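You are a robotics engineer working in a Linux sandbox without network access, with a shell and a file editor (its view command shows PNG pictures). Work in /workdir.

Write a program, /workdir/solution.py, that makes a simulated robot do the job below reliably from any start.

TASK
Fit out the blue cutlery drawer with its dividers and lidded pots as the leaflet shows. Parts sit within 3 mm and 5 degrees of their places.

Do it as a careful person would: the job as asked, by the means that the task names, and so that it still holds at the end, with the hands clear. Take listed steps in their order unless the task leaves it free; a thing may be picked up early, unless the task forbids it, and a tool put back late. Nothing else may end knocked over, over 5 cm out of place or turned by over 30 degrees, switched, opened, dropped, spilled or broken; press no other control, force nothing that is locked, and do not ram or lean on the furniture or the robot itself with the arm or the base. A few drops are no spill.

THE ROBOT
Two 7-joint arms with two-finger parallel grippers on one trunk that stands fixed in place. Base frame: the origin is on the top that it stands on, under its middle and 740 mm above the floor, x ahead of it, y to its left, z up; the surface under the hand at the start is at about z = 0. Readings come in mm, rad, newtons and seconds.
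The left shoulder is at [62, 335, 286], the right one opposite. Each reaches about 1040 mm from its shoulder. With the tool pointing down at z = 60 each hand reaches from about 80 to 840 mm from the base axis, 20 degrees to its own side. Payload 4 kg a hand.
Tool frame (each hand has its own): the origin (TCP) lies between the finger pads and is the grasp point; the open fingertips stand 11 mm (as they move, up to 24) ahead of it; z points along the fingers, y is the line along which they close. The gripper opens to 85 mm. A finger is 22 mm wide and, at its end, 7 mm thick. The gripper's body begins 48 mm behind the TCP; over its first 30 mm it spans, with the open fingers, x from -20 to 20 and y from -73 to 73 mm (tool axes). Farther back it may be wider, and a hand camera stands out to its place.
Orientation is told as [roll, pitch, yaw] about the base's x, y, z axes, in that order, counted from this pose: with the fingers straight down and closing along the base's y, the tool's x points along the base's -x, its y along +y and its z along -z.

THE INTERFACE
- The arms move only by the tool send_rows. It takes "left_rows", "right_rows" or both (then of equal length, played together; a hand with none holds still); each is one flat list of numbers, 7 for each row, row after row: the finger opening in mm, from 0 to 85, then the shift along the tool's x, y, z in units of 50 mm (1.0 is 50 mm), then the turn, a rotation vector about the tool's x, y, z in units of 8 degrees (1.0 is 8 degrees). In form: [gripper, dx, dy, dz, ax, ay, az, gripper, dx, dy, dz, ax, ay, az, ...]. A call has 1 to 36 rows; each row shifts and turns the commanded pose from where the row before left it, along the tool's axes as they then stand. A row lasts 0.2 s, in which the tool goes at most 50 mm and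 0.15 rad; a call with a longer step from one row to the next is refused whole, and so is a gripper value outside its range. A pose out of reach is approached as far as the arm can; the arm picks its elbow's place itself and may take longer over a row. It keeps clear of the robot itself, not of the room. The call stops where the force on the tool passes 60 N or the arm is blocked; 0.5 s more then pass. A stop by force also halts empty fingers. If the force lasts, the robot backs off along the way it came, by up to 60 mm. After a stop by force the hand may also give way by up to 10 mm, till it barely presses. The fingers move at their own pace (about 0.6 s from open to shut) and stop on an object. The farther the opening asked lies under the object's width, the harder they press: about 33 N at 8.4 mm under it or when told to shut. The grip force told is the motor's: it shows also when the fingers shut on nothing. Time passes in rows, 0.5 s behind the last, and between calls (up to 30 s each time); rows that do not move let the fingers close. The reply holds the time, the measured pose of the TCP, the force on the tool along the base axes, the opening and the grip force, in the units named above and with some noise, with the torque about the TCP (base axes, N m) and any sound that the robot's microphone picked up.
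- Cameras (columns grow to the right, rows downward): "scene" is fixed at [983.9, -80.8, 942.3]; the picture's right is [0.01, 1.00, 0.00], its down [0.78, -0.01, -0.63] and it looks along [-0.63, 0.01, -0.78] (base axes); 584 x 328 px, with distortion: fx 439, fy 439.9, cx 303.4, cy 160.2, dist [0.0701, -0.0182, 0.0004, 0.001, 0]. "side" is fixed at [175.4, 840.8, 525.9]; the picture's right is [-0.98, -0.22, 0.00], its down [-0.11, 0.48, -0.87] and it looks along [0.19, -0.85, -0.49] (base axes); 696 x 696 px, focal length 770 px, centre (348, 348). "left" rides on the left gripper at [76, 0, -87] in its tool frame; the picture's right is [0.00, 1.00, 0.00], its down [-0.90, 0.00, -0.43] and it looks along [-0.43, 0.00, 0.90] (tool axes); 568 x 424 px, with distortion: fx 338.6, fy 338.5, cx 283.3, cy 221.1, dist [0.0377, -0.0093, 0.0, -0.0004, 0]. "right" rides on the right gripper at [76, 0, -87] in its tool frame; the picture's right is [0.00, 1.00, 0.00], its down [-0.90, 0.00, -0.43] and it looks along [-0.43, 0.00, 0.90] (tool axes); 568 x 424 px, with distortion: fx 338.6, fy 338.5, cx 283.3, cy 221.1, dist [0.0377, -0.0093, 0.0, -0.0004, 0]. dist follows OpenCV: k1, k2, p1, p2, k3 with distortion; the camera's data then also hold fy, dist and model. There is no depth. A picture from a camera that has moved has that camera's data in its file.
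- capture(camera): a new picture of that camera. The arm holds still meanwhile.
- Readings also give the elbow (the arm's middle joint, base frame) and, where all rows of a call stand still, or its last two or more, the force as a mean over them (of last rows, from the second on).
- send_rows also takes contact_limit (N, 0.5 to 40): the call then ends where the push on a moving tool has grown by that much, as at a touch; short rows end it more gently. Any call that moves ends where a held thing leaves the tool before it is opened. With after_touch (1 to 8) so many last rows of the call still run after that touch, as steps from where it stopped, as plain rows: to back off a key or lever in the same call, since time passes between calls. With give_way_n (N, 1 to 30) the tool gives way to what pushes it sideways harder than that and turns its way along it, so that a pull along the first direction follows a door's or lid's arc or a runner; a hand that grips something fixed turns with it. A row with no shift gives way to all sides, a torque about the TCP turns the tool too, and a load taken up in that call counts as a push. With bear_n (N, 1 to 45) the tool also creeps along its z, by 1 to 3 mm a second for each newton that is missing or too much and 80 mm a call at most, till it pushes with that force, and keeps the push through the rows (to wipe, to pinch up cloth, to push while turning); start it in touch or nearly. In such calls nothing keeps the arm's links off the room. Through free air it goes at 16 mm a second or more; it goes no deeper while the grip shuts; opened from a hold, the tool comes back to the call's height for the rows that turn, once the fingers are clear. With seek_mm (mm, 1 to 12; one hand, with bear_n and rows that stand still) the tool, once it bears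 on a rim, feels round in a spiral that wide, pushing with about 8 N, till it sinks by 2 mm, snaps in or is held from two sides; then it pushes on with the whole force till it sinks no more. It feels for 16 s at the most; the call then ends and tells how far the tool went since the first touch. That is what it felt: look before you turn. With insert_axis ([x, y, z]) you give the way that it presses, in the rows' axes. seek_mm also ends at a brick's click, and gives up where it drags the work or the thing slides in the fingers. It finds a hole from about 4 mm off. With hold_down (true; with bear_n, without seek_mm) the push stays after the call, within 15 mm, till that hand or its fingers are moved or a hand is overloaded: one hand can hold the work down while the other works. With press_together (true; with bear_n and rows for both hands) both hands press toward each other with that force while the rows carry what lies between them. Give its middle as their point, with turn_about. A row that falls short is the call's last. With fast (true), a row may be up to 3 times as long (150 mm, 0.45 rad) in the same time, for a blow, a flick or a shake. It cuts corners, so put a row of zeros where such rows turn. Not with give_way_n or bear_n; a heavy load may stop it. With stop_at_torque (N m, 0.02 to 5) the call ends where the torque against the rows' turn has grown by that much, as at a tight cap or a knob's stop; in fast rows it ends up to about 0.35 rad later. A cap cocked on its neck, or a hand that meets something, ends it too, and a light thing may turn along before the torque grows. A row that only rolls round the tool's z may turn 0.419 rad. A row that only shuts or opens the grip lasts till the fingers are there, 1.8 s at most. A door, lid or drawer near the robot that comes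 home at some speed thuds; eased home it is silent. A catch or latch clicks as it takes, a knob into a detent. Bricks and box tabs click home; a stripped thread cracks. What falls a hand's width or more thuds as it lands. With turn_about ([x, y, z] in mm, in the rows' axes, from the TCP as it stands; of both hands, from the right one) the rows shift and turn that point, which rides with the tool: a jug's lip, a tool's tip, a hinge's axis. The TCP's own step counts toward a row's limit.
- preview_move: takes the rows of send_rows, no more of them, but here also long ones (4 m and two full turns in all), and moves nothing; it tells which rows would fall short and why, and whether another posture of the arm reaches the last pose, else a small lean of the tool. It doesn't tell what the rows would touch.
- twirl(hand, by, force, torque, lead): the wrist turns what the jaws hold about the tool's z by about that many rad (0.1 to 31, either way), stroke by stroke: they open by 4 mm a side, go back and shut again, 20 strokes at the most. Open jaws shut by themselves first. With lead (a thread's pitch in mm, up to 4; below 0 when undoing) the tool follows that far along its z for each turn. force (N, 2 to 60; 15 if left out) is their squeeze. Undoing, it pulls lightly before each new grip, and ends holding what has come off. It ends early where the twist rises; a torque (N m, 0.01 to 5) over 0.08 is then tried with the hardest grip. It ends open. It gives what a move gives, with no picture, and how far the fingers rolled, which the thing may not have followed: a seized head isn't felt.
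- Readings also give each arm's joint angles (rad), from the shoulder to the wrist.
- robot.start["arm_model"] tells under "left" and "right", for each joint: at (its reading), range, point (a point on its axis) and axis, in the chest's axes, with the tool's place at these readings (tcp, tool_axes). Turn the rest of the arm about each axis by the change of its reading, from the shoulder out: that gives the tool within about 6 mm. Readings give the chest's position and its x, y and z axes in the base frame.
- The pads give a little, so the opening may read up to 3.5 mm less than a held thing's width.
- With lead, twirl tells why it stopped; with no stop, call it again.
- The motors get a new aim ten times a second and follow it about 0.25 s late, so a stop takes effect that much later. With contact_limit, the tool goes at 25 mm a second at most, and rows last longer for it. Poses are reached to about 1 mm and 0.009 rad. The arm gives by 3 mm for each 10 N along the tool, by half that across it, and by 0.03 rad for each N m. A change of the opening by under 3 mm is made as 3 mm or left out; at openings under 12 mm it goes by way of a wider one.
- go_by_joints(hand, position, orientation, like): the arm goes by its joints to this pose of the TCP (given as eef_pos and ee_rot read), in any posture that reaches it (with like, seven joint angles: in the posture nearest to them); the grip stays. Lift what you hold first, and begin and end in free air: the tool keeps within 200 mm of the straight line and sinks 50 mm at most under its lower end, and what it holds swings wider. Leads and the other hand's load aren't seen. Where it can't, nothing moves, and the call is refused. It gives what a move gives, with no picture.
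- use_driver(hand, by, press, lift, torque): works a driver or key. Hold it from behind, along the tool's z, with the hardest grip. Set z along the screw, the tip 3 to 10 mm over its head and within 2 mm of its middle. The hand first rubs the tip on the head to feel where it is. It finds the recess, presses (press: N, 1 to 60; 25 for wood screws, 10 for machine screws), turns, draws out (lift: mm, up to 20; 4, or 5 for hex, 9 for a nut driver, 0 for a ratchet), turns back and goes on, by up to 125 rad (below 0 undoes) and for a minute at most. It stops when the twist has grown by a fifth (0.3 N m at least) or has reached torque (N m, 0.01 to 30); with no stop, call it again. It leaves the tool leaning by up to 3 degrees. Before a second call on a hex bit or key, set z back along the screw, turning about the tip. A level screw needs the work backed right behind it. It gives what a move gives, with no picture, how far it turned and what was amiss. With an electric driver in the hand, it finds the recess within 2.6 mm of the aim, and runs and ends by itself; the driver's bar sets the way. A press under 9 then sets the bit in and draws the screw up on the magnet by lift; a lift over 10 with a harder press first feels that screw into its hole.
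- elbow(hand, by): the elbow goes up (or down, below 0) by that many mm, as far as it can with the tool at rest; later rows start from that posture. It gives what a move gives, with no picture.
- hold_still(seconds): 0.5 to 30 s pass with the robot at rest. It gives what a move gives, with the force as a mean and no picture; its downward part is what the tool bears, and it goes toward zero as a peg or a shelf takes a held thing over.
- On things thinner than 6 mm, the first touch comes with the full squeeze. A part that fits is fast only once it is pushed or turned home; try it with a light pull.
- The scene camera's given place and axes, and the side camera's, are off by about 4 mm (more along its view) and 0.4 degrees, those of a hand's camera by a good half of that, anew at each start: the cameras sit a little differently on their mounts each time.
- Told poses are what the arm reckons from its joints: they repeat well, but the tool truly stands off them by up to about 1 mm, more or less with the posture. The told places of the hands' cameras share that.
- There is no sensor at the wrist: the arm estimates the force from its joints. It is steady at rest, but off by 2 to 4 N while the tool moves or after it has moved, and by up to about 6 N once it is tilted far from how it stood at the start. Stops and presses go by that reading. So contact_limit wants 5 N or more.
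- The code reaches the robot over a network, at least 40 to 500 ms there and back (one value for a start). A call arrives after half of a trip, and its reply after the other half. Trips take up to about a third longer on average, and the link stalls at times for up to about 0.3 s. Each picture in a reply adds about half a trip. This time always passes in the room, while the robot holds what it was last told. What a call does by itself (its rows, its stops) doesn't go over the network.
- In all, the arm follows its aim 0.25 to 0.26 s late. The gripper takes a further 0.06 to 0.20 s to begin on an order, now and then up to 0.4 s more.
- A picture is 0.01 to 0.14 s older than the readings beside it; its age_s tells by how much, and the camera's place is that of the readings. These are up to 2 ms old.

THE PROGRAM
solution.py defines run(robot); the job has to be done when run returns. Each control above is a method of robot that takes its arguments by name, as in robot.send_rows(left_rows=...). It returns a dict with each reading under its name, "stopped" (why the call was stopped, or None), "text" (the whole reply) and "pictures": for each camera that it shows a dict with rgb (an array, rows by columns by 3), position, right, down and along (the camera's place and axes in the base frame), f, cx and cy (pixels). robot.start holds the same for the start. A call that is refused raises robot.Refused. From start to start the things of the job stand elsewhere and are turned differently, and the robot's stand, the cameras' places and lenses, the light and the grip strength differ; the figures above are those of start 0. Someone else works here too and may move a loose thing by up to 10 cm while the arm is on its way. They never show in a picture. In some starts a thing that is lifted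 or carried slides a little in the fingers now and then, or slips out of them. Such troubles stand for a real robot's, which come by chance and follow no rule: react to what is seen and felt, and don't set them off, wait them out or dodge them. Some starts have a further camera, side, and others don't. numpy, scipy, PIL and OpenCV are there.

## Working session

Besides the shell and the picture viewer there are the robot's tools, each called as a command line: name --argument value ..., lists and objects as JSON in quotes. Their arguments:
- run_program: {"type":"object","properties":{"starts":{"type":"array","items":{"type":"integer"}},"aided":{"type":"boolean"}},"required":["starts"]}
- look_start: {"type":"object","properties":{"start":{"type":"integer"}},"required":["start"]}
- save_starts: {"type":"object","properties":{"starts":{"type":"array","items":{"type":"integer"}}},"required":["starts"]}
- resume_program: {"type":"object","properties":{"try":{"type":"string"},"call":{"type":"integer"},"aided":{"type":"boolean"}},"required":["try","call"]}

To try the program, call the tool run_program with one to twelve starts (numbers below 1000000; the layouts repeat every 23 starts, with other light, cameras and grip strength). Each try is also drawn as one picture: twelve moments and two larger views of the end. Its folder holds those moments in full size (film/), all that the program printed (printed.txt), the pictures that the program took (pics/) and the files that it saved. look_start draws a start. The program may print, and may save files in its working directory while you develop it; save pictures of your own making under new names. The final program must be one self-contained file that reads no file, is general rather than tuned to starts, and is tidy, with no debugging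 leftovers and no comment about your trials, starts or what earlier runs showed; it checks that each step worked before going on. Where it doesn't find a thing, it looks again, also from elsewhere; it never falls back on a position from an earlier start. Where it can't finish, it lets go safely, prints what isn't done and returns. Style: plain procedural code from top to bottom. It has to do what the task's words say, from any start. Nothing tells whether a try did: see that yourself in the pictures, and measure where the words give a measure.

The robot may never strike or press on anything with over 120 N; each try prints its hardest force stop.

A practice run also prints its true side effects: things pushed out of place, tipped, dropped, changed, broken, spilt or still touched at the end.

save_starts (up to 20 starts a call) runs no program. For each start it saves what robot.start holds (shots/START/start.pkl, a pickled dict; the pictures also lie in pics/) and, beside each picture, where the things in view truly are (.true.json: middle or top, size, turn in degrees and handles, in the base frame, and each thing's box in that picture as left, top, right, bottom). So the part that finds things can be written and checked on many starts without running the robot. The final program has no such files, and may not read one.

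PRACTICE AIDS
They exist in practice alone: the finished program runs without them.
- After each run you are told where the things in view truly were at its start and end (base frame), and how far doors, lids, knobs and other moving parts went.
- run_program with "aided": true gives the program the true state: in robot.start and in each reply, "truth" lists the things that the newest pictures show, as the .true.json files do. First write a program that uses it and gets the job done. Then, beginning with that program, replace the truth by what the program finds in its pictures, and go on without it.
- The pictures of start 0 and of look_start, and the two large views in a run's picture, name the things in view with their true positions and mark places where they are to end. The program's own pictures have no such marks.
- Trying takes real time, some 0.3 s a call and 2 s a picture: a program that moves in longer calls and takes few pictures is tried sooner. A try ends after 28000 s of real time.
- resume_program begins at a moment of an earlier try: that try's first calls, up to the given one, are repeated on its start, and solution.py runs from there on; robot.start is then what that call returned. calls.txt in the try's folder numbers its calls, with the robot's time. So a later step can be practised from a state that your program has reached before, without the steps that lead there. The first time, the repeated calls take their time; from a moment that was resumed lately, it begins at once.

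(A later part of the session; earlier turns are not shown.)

```bash
cd /workdir/src && cat d_find.py d_hunt.py e_arm.py
```

```text
# ------------------------------------------------------------------ finding things

ON_TABLE = (4, 4, .15, .002, .002, .06)


def overlaps(thing, other):
    """Whether the two would stand in each other."""
    points = apply(inv(other['pose']) @ thing['pose'], MODELS[thing['kind']]['points'])
    return 'stand' not in other['kind'] and inside(bounds(MODELS[other['kind']]['boxes']) + [-2, 2], points).any()


def search(shots, kinds, area):
    """Add to the known things those of these kinds that the pictures show standing in the area."""
    found = []
    for kind in kinds:
        for pose in outline_spots(shots, kind, area, 7):
            for turn in (0, np.pi)[:1 + (KINDS[kind]['turns'] == 1)]:
                thing = dict(kind=kind, pose=pose @ flat(0, 0, turn), home=False)
                thing['pose'] = fit(shots, thing, ON_TABLE)[0]
                found.append((overall_likeness(shots, thing), thing))
    for value, thing in sorted(found, key=lambda pair: -pair[0]):
        if value > .66 and missing(thing['kind']) and not any(overlaps(thing, other) for other in things):
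            things.append(thing)


def missing(kind):
    """How many parts of this kind have still to be found."""
    wanted = sum(len(places) for name, places, _, _ in STEPS if name == kind)
    return wanted - sum(thing['kind'] == kind for thing in things)


# ------------------------------------------------------------------ finding a part that has fallen
# It may lie in any pose. Many poses are tried against the edges that no known thing accounts
# for, and the best are varied and tried again until they fit.

DIRECTIONS = 12


def strange_edges(shot, kind):
    """The edges by the kind's wood that no known thing accounts for, in the picture with its distortion undone.

    Gives them as rays, the distance to the nearest of each direction, and how deep each pixel can see.
    """
    def depth_of(screens):
        coarse = rays[::2, ::2]
        hits = hits_on(screens, eye[:3, 3], coarse.reshape(-1, 3) @ eye[:3, :3].T).reshape(coarse.shape[:2])
        return np.float32(hits.repeat(2, 0).repeat(2, 1)[:height, :width])

    height, width = shot['warmth'].shape
    centre, eye, square = np.array([shot['cx'], shot['cy']]), camera(shot), np.ones((7, 7), np.uint8)
    rays = np.dstack([(np.mgrid[:width, :height].T - centre) / shot['f'], np.ones((height, width))])
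    spots = pixels(shot, 100 * rays)
    image, wood = sample(shot['image'], spots), np.float32(sample(shot['warmth'], spots) > .025)
    plain = things
    if kind == 'lid':
        wood = cv2.morphologyEx(sample(shot['walnut'], spots), cv2.MORPH_OPEN, square)
        image = np.dstack([image, 20 * wood])
        plain = [thing for thing in things if thing['kind'] != 'pot'
                 or colour_share(shot, thing, SQUARE_RING * 26.5 + 64.2 * UP, 'walnut', 0) < .2]
        wood *= depth_of([(MODELS[thing['kind']]['boxes'], thing['pose']) for thing in plain if thing['kind'] in ('pot', 'lid')]) == np.inf
    image = cv2.GaussianBlur(image, (0, 0), 1.)
    dx, dy = cv2.Sobel(image, cv2.CV_32F, 1, 0), cv2.Sobel(image, cv2.CV_32F, 0, 1)
    angle = np.arctan2(2 * (dx * dy).sum(2), (dx * dx - dy * dy).sum(2)) / 2
    strength = np.sqrt((dx * dx + dy * dy).sum(2))
    edges = cv2.Canny(np.int16(strength * np.cos(angle)), np.int16(strength * np.sin(angle)), 20, 40, L2gradient=True) > 0
    edges &= cv2.dilate(wood, square) > .5
    known = cv2.dilate(np.uint8((depth_of(shot['screens']) < np.inf) | ~in_picture(shot, spots)), square)
    for thing in plain:
        model, view = MODELS[thing['kind']], inv(eye) @ thing['pose']
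        numbers = edges_in_sight(shot, thing, view)[0]
        ends = apply(view, model['points'][numbers, None] + model['along'][numbers, None] * [[-2.5], [2.5]])
        cv2.polylines(known, list(np.int32(np.rint(centre + shot['f'] * ends[..., :2] / ends[..., 2:]))), False, 1, 3)
    edges &= known == 0
    depth = depth_of([(MODELS[thing['kind']]['boxes'], thing['pose']) for thing in things]) * 1.01
    nearness = [cv2.distanceTransform(np.uint8(~edges | (np.abs(np.sin(angle - k * np.pi / DIRECTIONS)) > .3)), cv2.DIST_L2, 3)
                for k in range(DIRECTIONS)]
    along = np.stack([-np.sin(angle[edges]), np.cos(angle[edges]), 0 * angle[edges]], 1)
    return dict(eye=eye, f=shot['f'], centre=centre, distances=np.minimum(nearness, 50), depth=np.where(known, 0, depth),
                wood=wood, rays=rays[edges] @ eye[:3, :3].T, planes=np.cross(rays[edges], along) @ eye[:3, :3].T)


def support(maps, kind, poses, blur, every=1):
    """For each pose, how many pixels of its edges the strange edges bear out, less a share of all that should show."""
    def project(points):
        x, y, z = axes @ points.T + places[..., None]
        z = np.maximum(z, 20)
        height, width = found['depth'].shape
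        column = np.int32(np.clip(found['centre'][0] + .5 + found['f'] * x / z, 0, width - 1))
        row = np.int32(np.clip(found['centre'][1] + .5 + found['f'] * y / z, 0, height - 1))
        return x / z, y / z, row, column, z < found['depth'][row, column]

    model, total = MODELS[kind], np.zeros(len(poses))
    points, along, normals = (np.float32(model[name][::every]) for name in ('points', 'along', 'normals'))
    for found in maps:
        views = np.float32(inv(found['eye']) @ poses)
        axes, places = views[:, :3, :3].transpose(1, 0, 2), views[:, :3, 3].T
        x, y, row, column, shown = project(points)
        eyes = -np.einsum('inj,in->nj', axes, places)
        first, second = (eyes @ normals[:, k].T > (points * normals[:, k]).sum(1) for k in (0, 1))
        ax, ay, az = axes @ along.T
        ax, ay = ax - x * az, ay - y * az
        direction = np.int32(np.arctan2(-ax, ay) * DIRECTIONS / np.pi + 2 * DIRECTIONS + .5) % DIRECTIONS
        weights = ((first ^ second) + .4 * (first & second)) * shown * np.hypot(ax, ay)
        hits = np.exp(-(found['distances'][direction, row, column] / blur) ** 2)
        if kind == 'lid':
            _, _, row, column, shown = project(np.float32(RING * 17 + (0, 0, 7)))
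            hits *= ((found['wood'][row, column] * shown).sum(1, keepdims=True) + 1) / (shown.sum(1, keepdims=True) + 1)
        total += (weights * (hits - .3)).sum(1)
    return total * every


def guesses(maps, kind, near, radius, count, dice):
    """Poses that each lay one edge of the part, mostly a level one, along a strange edge."""
    model = MODELS[kind]
    eyes = np.vstack([np.tile(found['eye'][:3, 3], (len(found['rays']), 1)) for found in maps])
    rays, planes = (np.vstack([found[name] for found in maps]) for name in ('rays', 'planes'))
    close = np.flatnonzero(norm(eyes + rays * (near[2] - eyes[:, 2:]) / rays[:, 2:] - near, axis=1) < radius)
    if len(close) < 30:
        return np.zeros((0, 4, 4))
    pick, point = dice.choice(close, count), dice.integers(len(model['points']), size=count)
    places = eyes[pick] + rays[pick] * (dice.uniform(5, 90, (count, 1)) - eyes[pick, 2:]) / rays[pick, 2:]
    planes = unit(planes[pick])
    level = unit(np.cross(planes, UP))
    slope = dice.normal(size=(count, 1)) * dice.choice((.01, .15, .6), (count, 1))
    line = (level * np.cos(slope) + np.cross(planes, level) * np.sin(slope)) * dice.choice((-1, 1), (count, 1))
    across = unit(np.cross(UP, line))
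    roll = dice.integers(4, size=(count, 1)) * np.pi / 2 + dice.normal(size=(count, 1)) * dice.choice((.01, .2, .8), (count, 1))
    across = across * np.cos(roll) + np.cross(line, across) * np.sin(roll)
    own = model['along'][point], model['normals'][point, 0]
    poses = np.tile(np.eye(4), (count, 1, 1))
    poses[:, :3, :3] = np.stack([line, across, np.cross(line, across)], 2) @ np.stack([*own, np.cross(*own)], 1)
    poses[:, :3, 3] = places - np.einsum('nij,nj->ni', poses[:, :3, :3], model['points'][point])
    lowest = (poses[:, 2, :3] @ model['points'][::7].T).min(1) + poses[:, 2, 3]
    return poses[(lowest > -4) & (lowest < 80)]


def middle_of(kind):
    points = MODELS[kind]['points']
    return (points.min(0) + points.max(0)) / 2


def hunt(maps, kind, near, radius):
    """The poses, best first, in which a part of this kind best explains the strange edges round a point."""
    dice, middle = np.random.default_rng(len(state['failed'])), frame(middle_of(kind))
    size, points = np.ptp(MODELS[kind]['points'], axis=0), len(MODELS[kind]['points'])
    levers = np.hypot(np.roll(size, 1), np.roll(size, 2)) / 2
    poses = guesses(maps, kind, near, radius, 150000, dice) if maps else []
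    if not len(poses):
        return []
    scores = np.concatenate([support(maps, kind, batch, 5, points // 45) for batch in np.array_split(poses, 50)])
    for keep, blur in ((400, 5), (250, 4), (120, 3), (60, 2), (30, 1.5)):
        poses = poses[np.argsort(-scores)[:20 * keep]]
        centres = (poses @ middle)[:, :2, 3]
        crowd = np.array([np.sum(norm(centres[:k] - centre, axis=1) < 30) for k, centre in enumerate(centres)])
        poses = poses[np.argsort(crowd > keep / 3, kind='stable')[:keep]]
        for _ in range(6):
            steps = dice.normal(size=(12 * len(poses), 6)) * dice.choice((0, .3, 1, 3), (12 * len(poses), 6)) * blur / 2
            steps[::12] = 0
            changes = np.tile(np.eye(4), (len(steps), 1, 1))
            changes[:, :3, :3], changes[:, :3, 3] = Rotation.from_rotvec(steps[:, 3:] / levers).as_matrix(), steps[:, :3]
            varied = poses.repeat(12, 0) @ middle @ changes @ inv(middle)
            scores = support(maps, kind, varied, blur, points // 90).reshape(-1, 12)
            poses, scores = varied[12 * np.arange(len(poses)) + scores.argmax(1)], scores.max(1)
    distinct = []
    for pose in poses[np.argsort(-scores)]:
        if all(distance(pose @ middle, other @ middle) > 5 or abs(pose[:3, 2] @ other[:3, 2]) < .97 for other in distinct):
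            distinct.append(pose)
    return distinct[:6]


def look_alikes(kind, pose):
    """The poses in which a part fills about the same space as in this one."""
    middle, quarter = frame((0, 0, 7) if kind == 'lid' else middle_of(kind)), np.pi / 2
    turns = [(0, 0, 0), (np.pi, 0, 0)]
    if kind == 'long divider':
        turns += [(0, np.pi, 0), (0, 0, np.pi)]
    if kind == 'pot':
        turns += [(quarter, 0, 0), (-quarter, 0, 0), (0, quarter, 0), (0, -quarter, 0)]
    lifts = (0, -5, 5) if kind == 'lid' else (0,)
    return [pose @ middle @ frame((0, 0, lift), spin(turn)) @ inv(middle) for turn in turns for lift in lifts]


def room_of(thing):
    """How far the thing is from the table or the nearest other thing; less than zero if it is in one."""
    points = apply(thing['pose'], points_in(MODELS[thing['kind']]['boxes'], 4))
    return min(points[:, 2].min(), room_around(points, thing))


def best_fit(shots, maps, kind, poses):
    """Fit a part to the pictures from each of the poses, and give the one that they bear out best."""
    found = []
    for pose in poses:
        thing = dict(kind=kind, pose=pose, home=False)
        thing['pose'] = fit(shots, thing, (3, 3, 3, .06, .06, .06), pose @ frame(middle_of(kind)))[0]
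        values = [value for value in (likeness(shot, thing) for shot in shots) if value is not None] or [0]
        merit = max(support(maps, kind, thing['pose'][None], 2)[0], 0) ** .5 * np.mean(values)
        room = room_of(thing)
        merit /= 1 + (max(0, -room - 2) / 3) ** 2 + (max(0, room - 2) / 8) ** 2
        found.append((merit * (1.1 if thing['pose'][2, 2] > .9 else 1), thing))
    return max(found, key=lambda pair: pair[0], default=(0, None))[1]


# ------------------------------------------------------------------ the arms

def call(control, **arguments):
    """Use one of the robot's controls, keep its readings, and tell why it stopped, if it did."""
    reply = getattr(state['robot'], control)(**arguments)
    state['readings'] = reply
    return reply['stopped']


def tool(hand):
    readings = state['readings']
    return frame(readings[hand + '_eef_pos'], Rotation.from_euler('xyz', readings[hand + '_ee_rot']).as_matrix() @ FINGERS_DOWN)


def gap(hand):
    return state['readings'][hand + '_finger_gap']


def shoulder(hand):
    return np.array([*state['arms'][hand]['point'][0][:2], state['chest'][2, 3]])


def chain(hand, angles):
    """The tool's pose, and the joints' points and axes, at these joint angles."""
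    arm, moved, points, axes = state['arms'][hand], state['chest'], [], []
    for point, axis, at, angle in zip(np.array(arm['point']), np.array(arm['axis']), arm['at'], angles):
        points.append(apply(moved, point))
        axes.append(moved[:3, :3] @ axis)
        turned = spin(axis / norm(axis) * (angle - at))
        moved = moved @ frame(point - turned @ point, turned)
    return moved @ frame(arm['tcp'], np.array(arm['tool_axes']).T), np.array(points), np.array(axes)


def wrist(pose):
    return apply(pose, (0, 0, -310))


def turning_sense(hand):
    """The sense in which the first and the last joint turn a downward tool, seen from above."""
    return np.sign(state['arms'][hand]['axis'][0][2])


def posture(hand, pose, spare=1.):
    """Joint angles that reach the pose with the elbow up, and with some range to spare; or None."""
    out = wrist(pose) - shoulder(hand)
    if not 246 + 6 * spare < norm(out) < 725 - 10 * spare:
        return None
    up, bearing = turning_sense(hand), np.arctan2(out[1], out[0])
    angles = np.array([up * bearing, .6, 0, 1.6, 0, 1, up * ((heading(pose) - bearing + np.pi) % (2 * np.pi) - np.pi)])
    for _ in range(30):
        reached, points, axes = chain(hand, angles)
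        error = np.append((pose - reached)[:3, 3] / 300, reached[:3, :3] @ turn_between(reached, pose))
        if norm(error) < 1e-3:
            angles = (angles + np.pi) % (2 * np.pi) - np.pi
            limits = np.array(state['arms'][hand]['range'])[:, 1] - spare * np.array([.3, .2, .2, .02, 1.4, .15, .3])
            return angles if (np.abs(angles) < limits).all() and angles[5] > .15 else None
        slopes = np.vstack([np.cross(axes, reached[:3, 3] - points).T / 300, axes.T]) * [1, 1, 0, 1, 1, 1, 1]
        step = slopes.T @ np.linalg.solve(slopes @ slopes.T + 1e-4 * np.eye(6), error)
        angles += step * min(1, .5 / np.abs(step).max())
    return None


def send(hand, rows, **options):
    for first in range(0, len(rows), 36):
        numbers = [float(number) for row in rows[first:first + 36] for number in row]
        stopped = call('send_rows', **{hand + '_rows': numbers}, **options)
        if stopped:
            return stopped
    return None


def rows_for(hand, move, step):
    """Rows that shift the tool by this vector (base frame), in steps of at most so many mm."""
    count = int(max(1, np.ceil(norm(move) / step)))
    return [[state['opening'][hand], *(move @ tool(hand)[:3, :3] / count / 50), 0, 0, 0]] * count


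def shift(hand, move, step=25., **options):
    """Move straight without turning; tells why the move stopped, if it did."""
    return send(hand, rows_for(hand, np.asarray(move, float), step), **options)


def glide(hand, goal, step=25., **options):
    return shift(hand, (goal - tool(hand))[:3, 3], step, **options)


def jaws(hand, opening):
    state['opening'][hand] = opening
    send(hand, [[opening, 0, 0, 0, 0, 0, 0]])


def rise(hand, height):
    if tool(hand)[2, 3] < height - 5 and glide(hand, at_height(tool(hand), height)):
        raise Trouble('the hand was stopped on its way up')


def swing(hand, goal, angles=None, splits=2):
    """Go through free air to a pose, by the joints, with the elbow up."""
    angles = posture(hand, goal, .3) if angles is None else np.array(angles)
    if angles is None:
        raise Trouble('a pose is out of reach')
    orientation = Rotation.from_matrix(goal[:3, :3] @ FINGERS_DOWN).as_euler('xyz')
    try:
        stopped = call('go_by_joints', hand=hand, position=goal[:3, 3].tolist(),
                       orientation=orientation.tolist(), like=angles.tolist())
    except state['robot'].Refused as refusal:
        if not splits:
            raise Trouble('the arm found no way') from refusal
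        halfway = (angles + state['readings'][hand + '_joint angles']) / 2
        swing(hand, aloft(chain(hand, halfway)[0]), halfway, splits - 1)
        swing(hand, goal, angles, splits - 1)
    else:
        if stopped:
            raise Trouble('the hand was stopped on its way')


def settle(hand, goal):
    """Come to a near pose as closely as the joints' friction allows."""
    aim = goal
    for _ in range(4):
        swing(hand, aim, state['readings'][hand + '_joint angles'])
        error = inv(tool(hand)) @ goal
        if norm(error[:3, 3]) < .45 and norm(turn_between(tool(hand), goal)) < .003:
            return
        aim = aim @ nudge(.5 * np.append(error[:3, 3], turn_between(tool(hand), goal)))


def park(hand):
    """Take the hand up and out to its own side."""
    if not state['parked'][hand]:
        rise(hand, TRAVEL_HEIGHT)
        side = np.sign(shoulder(hand)[1])
        swing(hand, tool_pose(*(shoulder(hand)[:2] + [250, side * 220]), 330, side * 40))
        state['parked'][hand] = True


def travel(hand, goal):
    """Go to a pose over everything on the table, with the other hand out of the way."""
    park(HANDS[hand == 'left'])
    state['parked'][hand] = False
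    rise(hand, TRAVEL_HEIGHT)
    swing(hand, aloft(goal))
    if goal[2, 3] < TRAVEL_HEIGHT and glide(hand, goal):
        raise Trouble('the hand was stopped on its way down')


def carry(hand, goal):
    """Go level to a pose, in hops so short that the tool keeps its height."""
    start, angles = tool(hand), posture(hand, goal, .3)
    if angles is None:
        raise Trouble('a pose is out of reach')
    change = angles - state['readings'][hand + '_joint angles']
    turn = heading(goal) - heading(start)
    turn += 2 * np.pi * np.round((turning_sense(hand) * (change[0] + change[6]) - turn) / (2 * np.pi))
    hops = int(max(distance(start, goal) / 80, abs(turn) / .6)) + 1
    for share in np.arange(1, hops) / hops:
        hop = frame((start + share * (goal - start))[:3, 3], spin(share * turn * UP) @ start[:3, :3])
        outward = (wrist(hop) - shoulder(hand)) * [1, 1, 0]
        for wider in range(0, 200, 10):
            if posture(hand, raised(hop, wider, outward / norm(outward))) is not None:
                swing(hand, raised(hop, wider, outward / norm(outward)))
                break
    swing(hand, goal)


def look(hand):
    other = HANDS[hand == 'left']
    screens = [(finger_boxes(gap(hand)) + [-1.5, 1.5], tool(hand)), (hand_boxes(gap(other)) + [-3, 3], tool(other))]
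    screens += [(COLUMN, flat(*shoulder(name)[:2])) for name in HANDS]
    return make_shot(hand, state['robot'].capture(camera=hand)['pictures'][hand], tool(hand), screens)


def look_from(hand, pose):
    travel(hand, pose)
    send(hand, [[state['opening'][hand], 0, 0, 0, 0, 0, 0]])
    return look(hand)
```

```bash
cd /workdir/src && cat f_plan.py g_look.py r_run.py; cd ..; ls; cat build.sh
```

```text
# ------------------------------------------------------------------ choosing a grip

def upward(pose):
    """The way up that lies along the finger pads of a tool in this pose."""
    up = UP - pose[2, 1] * pose[:3, 1]
    return up / max(norm(up), 1e-6)


def grip_on(kind, turn, lean, higher):
    """The tool's pose in a part's frame, when it holds the part from above."""
    grip = tool_pose(0, 0, 0, turn, lean)
    along, slant = grip[:3, 2], np.radians(lean)
    middle = KINDS[kind]['tips'] + higher + 11 * abs(np.sin(slant)) + 7 * np.cos(slant)
    grip[:3, 3] = (0, 0, middle) - (tip_ahead(KINDS[kind]['width']) - 7) * along
    return grip


def taking_pose(way):
    return way['thing']['pose'] @ way['grip'] @ flat(0, 0, way.get('twist', 0))


@functools.cache
def hand_points(*gaps):
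    return np.vstack([points_in(finger_boxes(gap), 7) for gap in gaps] + [points_in(hand_boxes(0)[8:], 15)])


def room_around(points, but):
    """The least distance from these points to the trunk, an arm's column or a known thing."""
    posts = [shoulder(hand) for hand in HANDS] + [state['chest'][:3, 3]]
    least = min(30, *(norm((points - post)[:, :2], axis=1).min() - 50 for post in posts))
    for thing in things:
        boxes, local = MODELS[thing['kind']]['boxes'], apply(inv(thing['pose']), points)
        if thing is not but and least > -10:
            least = away_from(boxes, local[inside(bounds(boxes) + [-abs(least), abs(least)], local)]).min(initial=least)
    return least


def clearance(pose, way, but):
    """How much room a hand has where it takes or leaves a part, and on its way there."""
    points = apply(pose, hand_points(way['opening'], way['width']))
    least = points[:, 2].min() + 1.5
    points = points[points[:, 2] < max(140, least)]
    for back, every in ((0, 11), (0, 1), (15, 1), (35, 1)):
        if least > 0:
            least = min(least, room_around(points[::every] + back * upward(pose), but))
    return least


def near_leaflet(pose):
    """How far the hand reaches into the space beyond the drawer's front, where the leaflet leans."""
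    x, y, z = apply(inv(things[0]['pose']) @ pose, [(0, 0, 20), (105, 0, -70), (0, -75, -50), (0, 75, -50)]).T
    return max(0, np.minimum(x - 190 - np.minimum(z, 280) / 1.4, 370 - np.abs(y)).max())


def within_reach(hand, pose, height=TRAVEL_HEIGHT):
    """Whether the arm can go straight up from the pose, clear of the trunk and the other arm."""
    line = np.linspace(shoulder(hand), wrist(pose), 25)[:, :2]
    other = shoulder(HANDS[hand == 'left'])[:2]
    x, y = line[-1]
    return (norm(line - state['chest'][:2, 3], axis=1).min() > 85 and norm(line - other, axis=1).min() > 190
            and (x > 40 or x > -200 and y * np.sign(other[1]) < -100)
            and posture(hand, pose) is not None and posture(hand, aloft(pose, height)) is not None)


def awkwardness(hand, pose):
    """A cost for poses near the limits of the arm or near the leaflet, and for those that failed before."""
    low, high = wrist(pose) - shoulder(hand), wrist(aloft(pose)) - shoulder(hand)
    if norm(low) < 252 or norm(high) > 715:
        return np.inf
    roll = abs((heading(pose) - np.arctan2(low[1], low[0]) + np.pi) % (2 * np.pi) - np.pi)
    failures = sum(distance(pose, other) < 25 and norm(turn_between(pose, other)) < .3 for other in state['failed'])
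    return .3 * max(0, 265 - norm(low)) + .2 * max(0, norm(high) - 670) + 1.5 * roll ** 2 + .2 * near_leaflet(pose) + 20 * failures


def choose_way(parts, place):
    """The best way to take one of these standing parts to a place, or None."""
    kind, ways = parts[0]['kind'], []
    turns = np.arange(0, 360, {'lid': 22.5, 'pot': 90}.get(kind, 180))
    leans = range(-20, 21, 5) if 'divider' in kind else range(-36, 25, 4)
    heights = (0, 6, 12) if 'divider' in kind else (0,)
    for thing, hand, turn, lean, higher in itertools.product(parts, HANDS, turns, leans, heights):
        grip = grip_on(kind, turn, lean, higher)
        cost = abs(lean) + 2.5 * higher + awkwardness(hand, thing['pose'] @ grip) + distance(thing['pose'], place) / 100
        if cost < np.inf:
            ways += [dict(thing=thing, hand=hand, grip=grip, width=KINDS[kind]['width'], opening=KINDS[kind]['opening'],
                          goal=goal, cost=cost + awkwardness(hand, goal @ grip)) for goal in same_poses(thing, place)]
    best, best_cost = None, np.inf
    for way in sorted(ways, key=lambda way: way['cost']):
        start, end = way['thing']['pose'] @ way['grip'], way['goal'] @ way['grip']
        if way['cost'] >= best_cost:
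            break
        if within_reach(way['hand'], start) and within_reach(way['hand'], end):
            room = clearance(start, way, way['thing'])
            cost = way['cost'] + 2 * max(0, 12 - room)
            if room > 3 and cost < best_cost and clearance(end, way, way['thing']) > 1.5:
                best, best_cost = way, cost
    return best


# ------------------------------------------------------------------ looking round

def find_drawer():
    for view in ((340, -20, 380, 0, 15), (300, 60, 400, -20, 20), (340, -120, 380, -45, 10)):
        shot, found = look_from('left', tool_pose(*view)), []
        for pose, quarter in itertools.product(outline_spots([shot], 'drawer', (180, 520, -250, 200), 2), range(4)):
            drawer = dict(kind='drawer', pose=pose @ flat(0, 0, quarter * np.pi / 2), home=True)
            drawer['pose'] = fit([shot], drawer, (8, 8, 8, .01, .01, .05), capture=8)[0]
            found.append((likeness(shot, drawer) or 0, drawer))
        value, drawer = max(found, key=lambda pair: pair[0], default=(0, None))
        if value > .75:
            drawer['pose'] = flat(*drawer['pose'][:2, 3], heading(drawer['pose']))
            things.insert(0, drawer)
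            return
    raise Trouble('the drawer is not in sight')


def calibrate(hand):
    """Look at the drawer from all round to learn how the hand's camera sits on its mount."""
    drawer, side = things[0], np.sign(shoulder(hand)[1])
    x, y = drawer['pose'][:2, 3]
    views = [(0, 0, 300, -90, 0), (-60, -60, 220, -140, 10), (60, -60, 220, -45, 10), (60, 60, 220, 45, 10),
             (70, 70, 110, 90, 0), (-70, 70, 110, 0, 0), (-70, 70, 370, 0, 0)]
    shots = [look_from(hand, tool_pose(x + dx, y + dy * side, z, turn * side, lean)) for dx, dy, z, turn, lean in views]
    drawer['pose'], correction = fit(shots, drawer, (10, 10, 0, 0, 0, .03), capture=9,
                                     mount_spread=(3, 3, 5, .007, .007, .007))
    state['mount'][hand] = state['mount'][hand] @ correction
    if overall_likeness(shots, drawer) < .7:
        raise Trouble('the drawer could not be measured')


def survey(hand):
    """Look for the parts on this hand's side of the drawer."""
    if hand == 'left':
        shots = [look_from(hand, tool_pose(*view)) for view in ((340, 330, 330, 0, 12), (340, 300, 300, -90, 5))]
        search(shots, LONG_KINDS, (150, 500, 150, 550))
    else:
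        shots = [look_from(hand, tool_pose(*view)) for view in
                 ((200, -140, 380, 55, 0), (470, -330, 380, 0, 15), (420, -520, 380, 0, 15), (270, -470, 380, -35, 0))]
        for kind in ('pot', 'short divider', 'lid'):
            search(shots, [kind], (-60, 680, -680, -150))
    for thing in list(things):
        if 'divider' in thing['kind'] and ('short' in thing['kind']) == (hand == 'right'):
            things.append(dict(kind='short stand' if hand == 'right' else 'long stand', pose=thing['pose'], home=False))


def views_of(point, reach, count):
    """Pictures of a point from so far off, and from directions as different as one hand can manage."""
    best, best_spread = None, -np.inf
    for hand in HANDS:
        ways = []
        for turn, lean in itertools.product(range(0, 360, 30), (-10, 2, 14, 26, 38)):
            pose = tool_pose(0, 0, 0, turn, lean)
            sight = pose[:3, :3] @ (-.23, 0, .97)
            pose[:3, 3] = point - reach * sight - pose[:3, :3] @ state['mount'][hand][:3, 3]
            pose = raised(pose, max(0, 150 - pose[2, 3]), -sight)
            cost = awkwardness(hand, pose) / 400
            if (cost < np.inf and near_leaflet(pose) == 0 and within_reach(hand, pose)
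                    and room_around(apply(pose, hand_points(85)), None) > 25):
                ways.append((pose, sight, cost))
        chosen, spread = [], 0
        while ways and len(chosen) < count:
            merits = [min([norm(sight - other) for _, other, _ in chosen], default=1) - cost for _, sight, cost in ways]
            spread += max(merits)
            chosen.append(ways.pop(np.argmax(merits)))
        if spread > best_spread:
            best, best_spread = (hand, chosen), spread
    (hand, chosen), shots = best, []
    jaws(hand, 85)
    for pose, _, _ in sorted(chosen, key=lambda way: posture(hand, way[0])[6]):
        with contextlib.suppress(Trouble):
            shots.append(look_from(hand, pose))
    return shots


# ------------------------------------------------------------------ the job

def let_go():
    """Put back what a hand still holds, and draw the hands clear."""
    for way in state['ways'][::-1]:
        hand = way['hand']
        try:
            if len(state['ways']) > 1:
                release(way, -130 * tool(hand)[:3, 2])
            elif holds(way):
                lay_down(way, way['start'])
            else:
                release(way, 100 * upward(tool(hand)))
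        except Trouble:
            if holds(way):
                shift(hand, (0, 0, -tool(hand)[2, 3]), 3, contact_limit=8)
                jaws(hand, way['opening'])
            state['ways'][:] = [other for other in state['ways'] if other is not way]


def recover():
    """After a mishap, let go, and give up the part's place as unknown."""
    thing, hands = state['part'], [way['hand'] for way in state['ways']]
    let_go()
    if thing is not None:
        near = tool(hands[0])[:3, 3] if hands else centre_of(thing)
        forget(thing, np.append(near[:2], 25))
        state['part'] = None


def undone():
    return [step for step in state['steps'] if not any(thing['home'] is step for thing in things)]


def place_for(step):
    """The pose that a step asks for; a lid's is drawn halfway to where its pot truly stands."""
    place = things[0]['pose'] @ step['place']
    for thing in things:
        if step['kind'] == 'lid' and thing['kind'] == 'pot' and distance(at_height(thing['pose'], place[2, 3]), place) < 5:
            place[:2, 3] = (place + thing['pose'])[:2, 3] / 2
    return place


def press_in(thing, steps):
    """If a fallen part has landed all but in one of these places, press it home; tell whether it had."""
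    for step in steps:
        place = place_for(step)
        pose = nearest_twin(thing, thing['pose'], place)
        if (step['kind'] == thing['kind'] and not step['pressed'] and distance(pose, place) < 8
                and norm((pose - place)[:2, 3]) < 4 and norm(turn_between(pose, place)) < .14):
            thing['pose'] = place
            way = choose_way([thing], place)
            if way:
                state['part'] = thing
                see_drawer(look_from(way['hand'], raised(place @ way['grip'], 110)), (3, 3, 0, 0, 0, .01), 4)
                make_sure(thing, way['hand'], step, inv(things[0]['pose']) @ place_for(step), False)
                return True
            thing['pose'] = pose
    return False


def to_table(thing):
    return stand_up(thing, place_for(next(step for step in undone() if step['kind'] == thing['kind'])))


def rescue(thing, steps):
    """Get a part that can't be put in as it lies onto the bare table, or else make room for that."""
    others = [other for other in loose_parts() if other is not thing and room_between(thing, other) < 45]
    if not (press_in(thing, steps) or to_table(thing) or any(to_table(other) for other in others) or drag(thing)):
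        state['part'] = thing
        state['failed'].append(thing['pose'])
        again = sum(distance(thing['pose'], pose) < 15 for pose in state['failed']) > 2
        raise (Stuck if again else Trouble)('no hand can get at a %s' % thing['kind'])


def work_on(steps):
    """Do the next thing that brings a part to the place of the first of these steps."""
    kind = steps[0]['kind']
    fallen = [thing for thing in loose_parts() if not stands(thing)]
    parts = [thing for thing in loose_parts() if thing['kind'] == kind]
    if state['lost']:
        locate(*state['lost'][0])
        state['lost'].pop(0)
    elif not parts:
        locate(kind, apply(things[0]['pose'], (0, 330 if kind in LONG_KINDS else -330, 25)))
    elif not fallen and (way := choose_way(parts, place_for(steps[0]))):
        put_in(way, steps[0])
    else:
        rescue((fallen + parts)[0], steps)


def set_up(robot):
    start = robot.start
    things.clear()
    state.update(robot=robot, readings=start, arms=start['arm_model'], chest=frame(start['chest position']), mount={},
                 opening=dict.fromkeys(HANDS, 85), parked=dict.fromkeys(HANDS, False), ways=[], part=None, lost=[], failed=[])
    state['steps'] = [dict(kind=kind, place=flat(x, y, np.radians(turn), height), rim=rim, pressed=False)
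                      for kind, places, height, rim in STEPS for x, y, turn in places]
    for hand in HANDS:
        picture = start['pictures'][hand]
        axes = Rotation.from_matrix(np.array([picture['right'], picture['down'], picture['along']]).T).as_matrix()
        state['mount'][hand] = inv(tool(hand)) @ frame(picture['position'], axes)


def look_round():
    find_drawer()
    for hand in HANDS:
        calibrate(hand)
        survey(hand)


def fit_out():
    for _ in range(MOST_ROUNDS):
        try:
            if not undone():
                return
            work_on(undone())
        except Trouble as trouble:
            print('Beginning anew, as', trouble)
            recover()
    raise Stuck('too many steps had to be begun anew')


def run(robot):
    set_up(robot)
    try:
        look_round()
        fit_out()
    except (Trouble, Stuck, robot.Refused) as reason:
        print('Stopping, as', reason)
        let_go()
    for hand in HANDS:
        try:
            park(hand)
        except Trouble as trouble:
            print('The %s hand is not parked, as %s' % (hand, trouble))
    for step in undone():
        print('Not done: the %s at x = %.0f, y = %.0f in the drawer' % (step['kind'], *step['place'][:2, 3]))
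    if not undone():
        print('The drawer is fitted out.')
__pycache__
ba.py
base.py
build.sh
cam.py
cases.pkl
dev_survey.py
ed.py
ev.sh
kin.py
lay.py
lf.py
mon.py
off.py
ov.py
pics
plan.py
rect.py
runs
sh.py
shots
solution.py
src
src_v1
src_v2
start0
sv.py
t1.py
t10.py
t11.py
t12.py
t13.py
t14.py
t15.py
t16.py
t17.py
t18.py
t19.py
t2.py
t20.py
t21.py
t22.py
t23.py
t24.py
t25.py
t26.py
t27.py
t28.py
t29.py
t3.py
t30.py
t31.py
t32.py
t33.py
t4.py
t5.py
t6.py
t7.py
t8.py
t8b.py
t9.py
vis.py
#!/bin/bash
# build.sh final | build.sh [drops-dict] [run call]...
cd /workdir; cat src/[a-y]_*.py > solution.py
if [ "$1" != final ]; then cat src/z_dev.py >> solution.py
  D="$1"; [ -z "$D" ] && D='{}'; [ "$D" = all ] && D="dict.fromkeys(KINDS, .6)"
  echo "DROPS = $D" >> solution.py; shift
  echo "RESUMES = {}" >> solution.py
  while [ -n "$1" ]; do
    clock=$(grep -E "^$2 [0-9]" runs/$1/log.txt | tail -1 | cut -d' ' -f2); [ -z "$clock" ] && clock=$(grep -E "^$(($2-1)) [0-9]" runs/$1/log.txt | tail -1 | cut -d' ' -f2)
    echo "RESUMES[$clock] = ('$(base64 -w0 runs/$1/w$(printf %03d $2).pkl)', $2)" >> solution.py; echo $1 $2 $clock; shift 2
  done
fi
python -m py_compile solution.py
```

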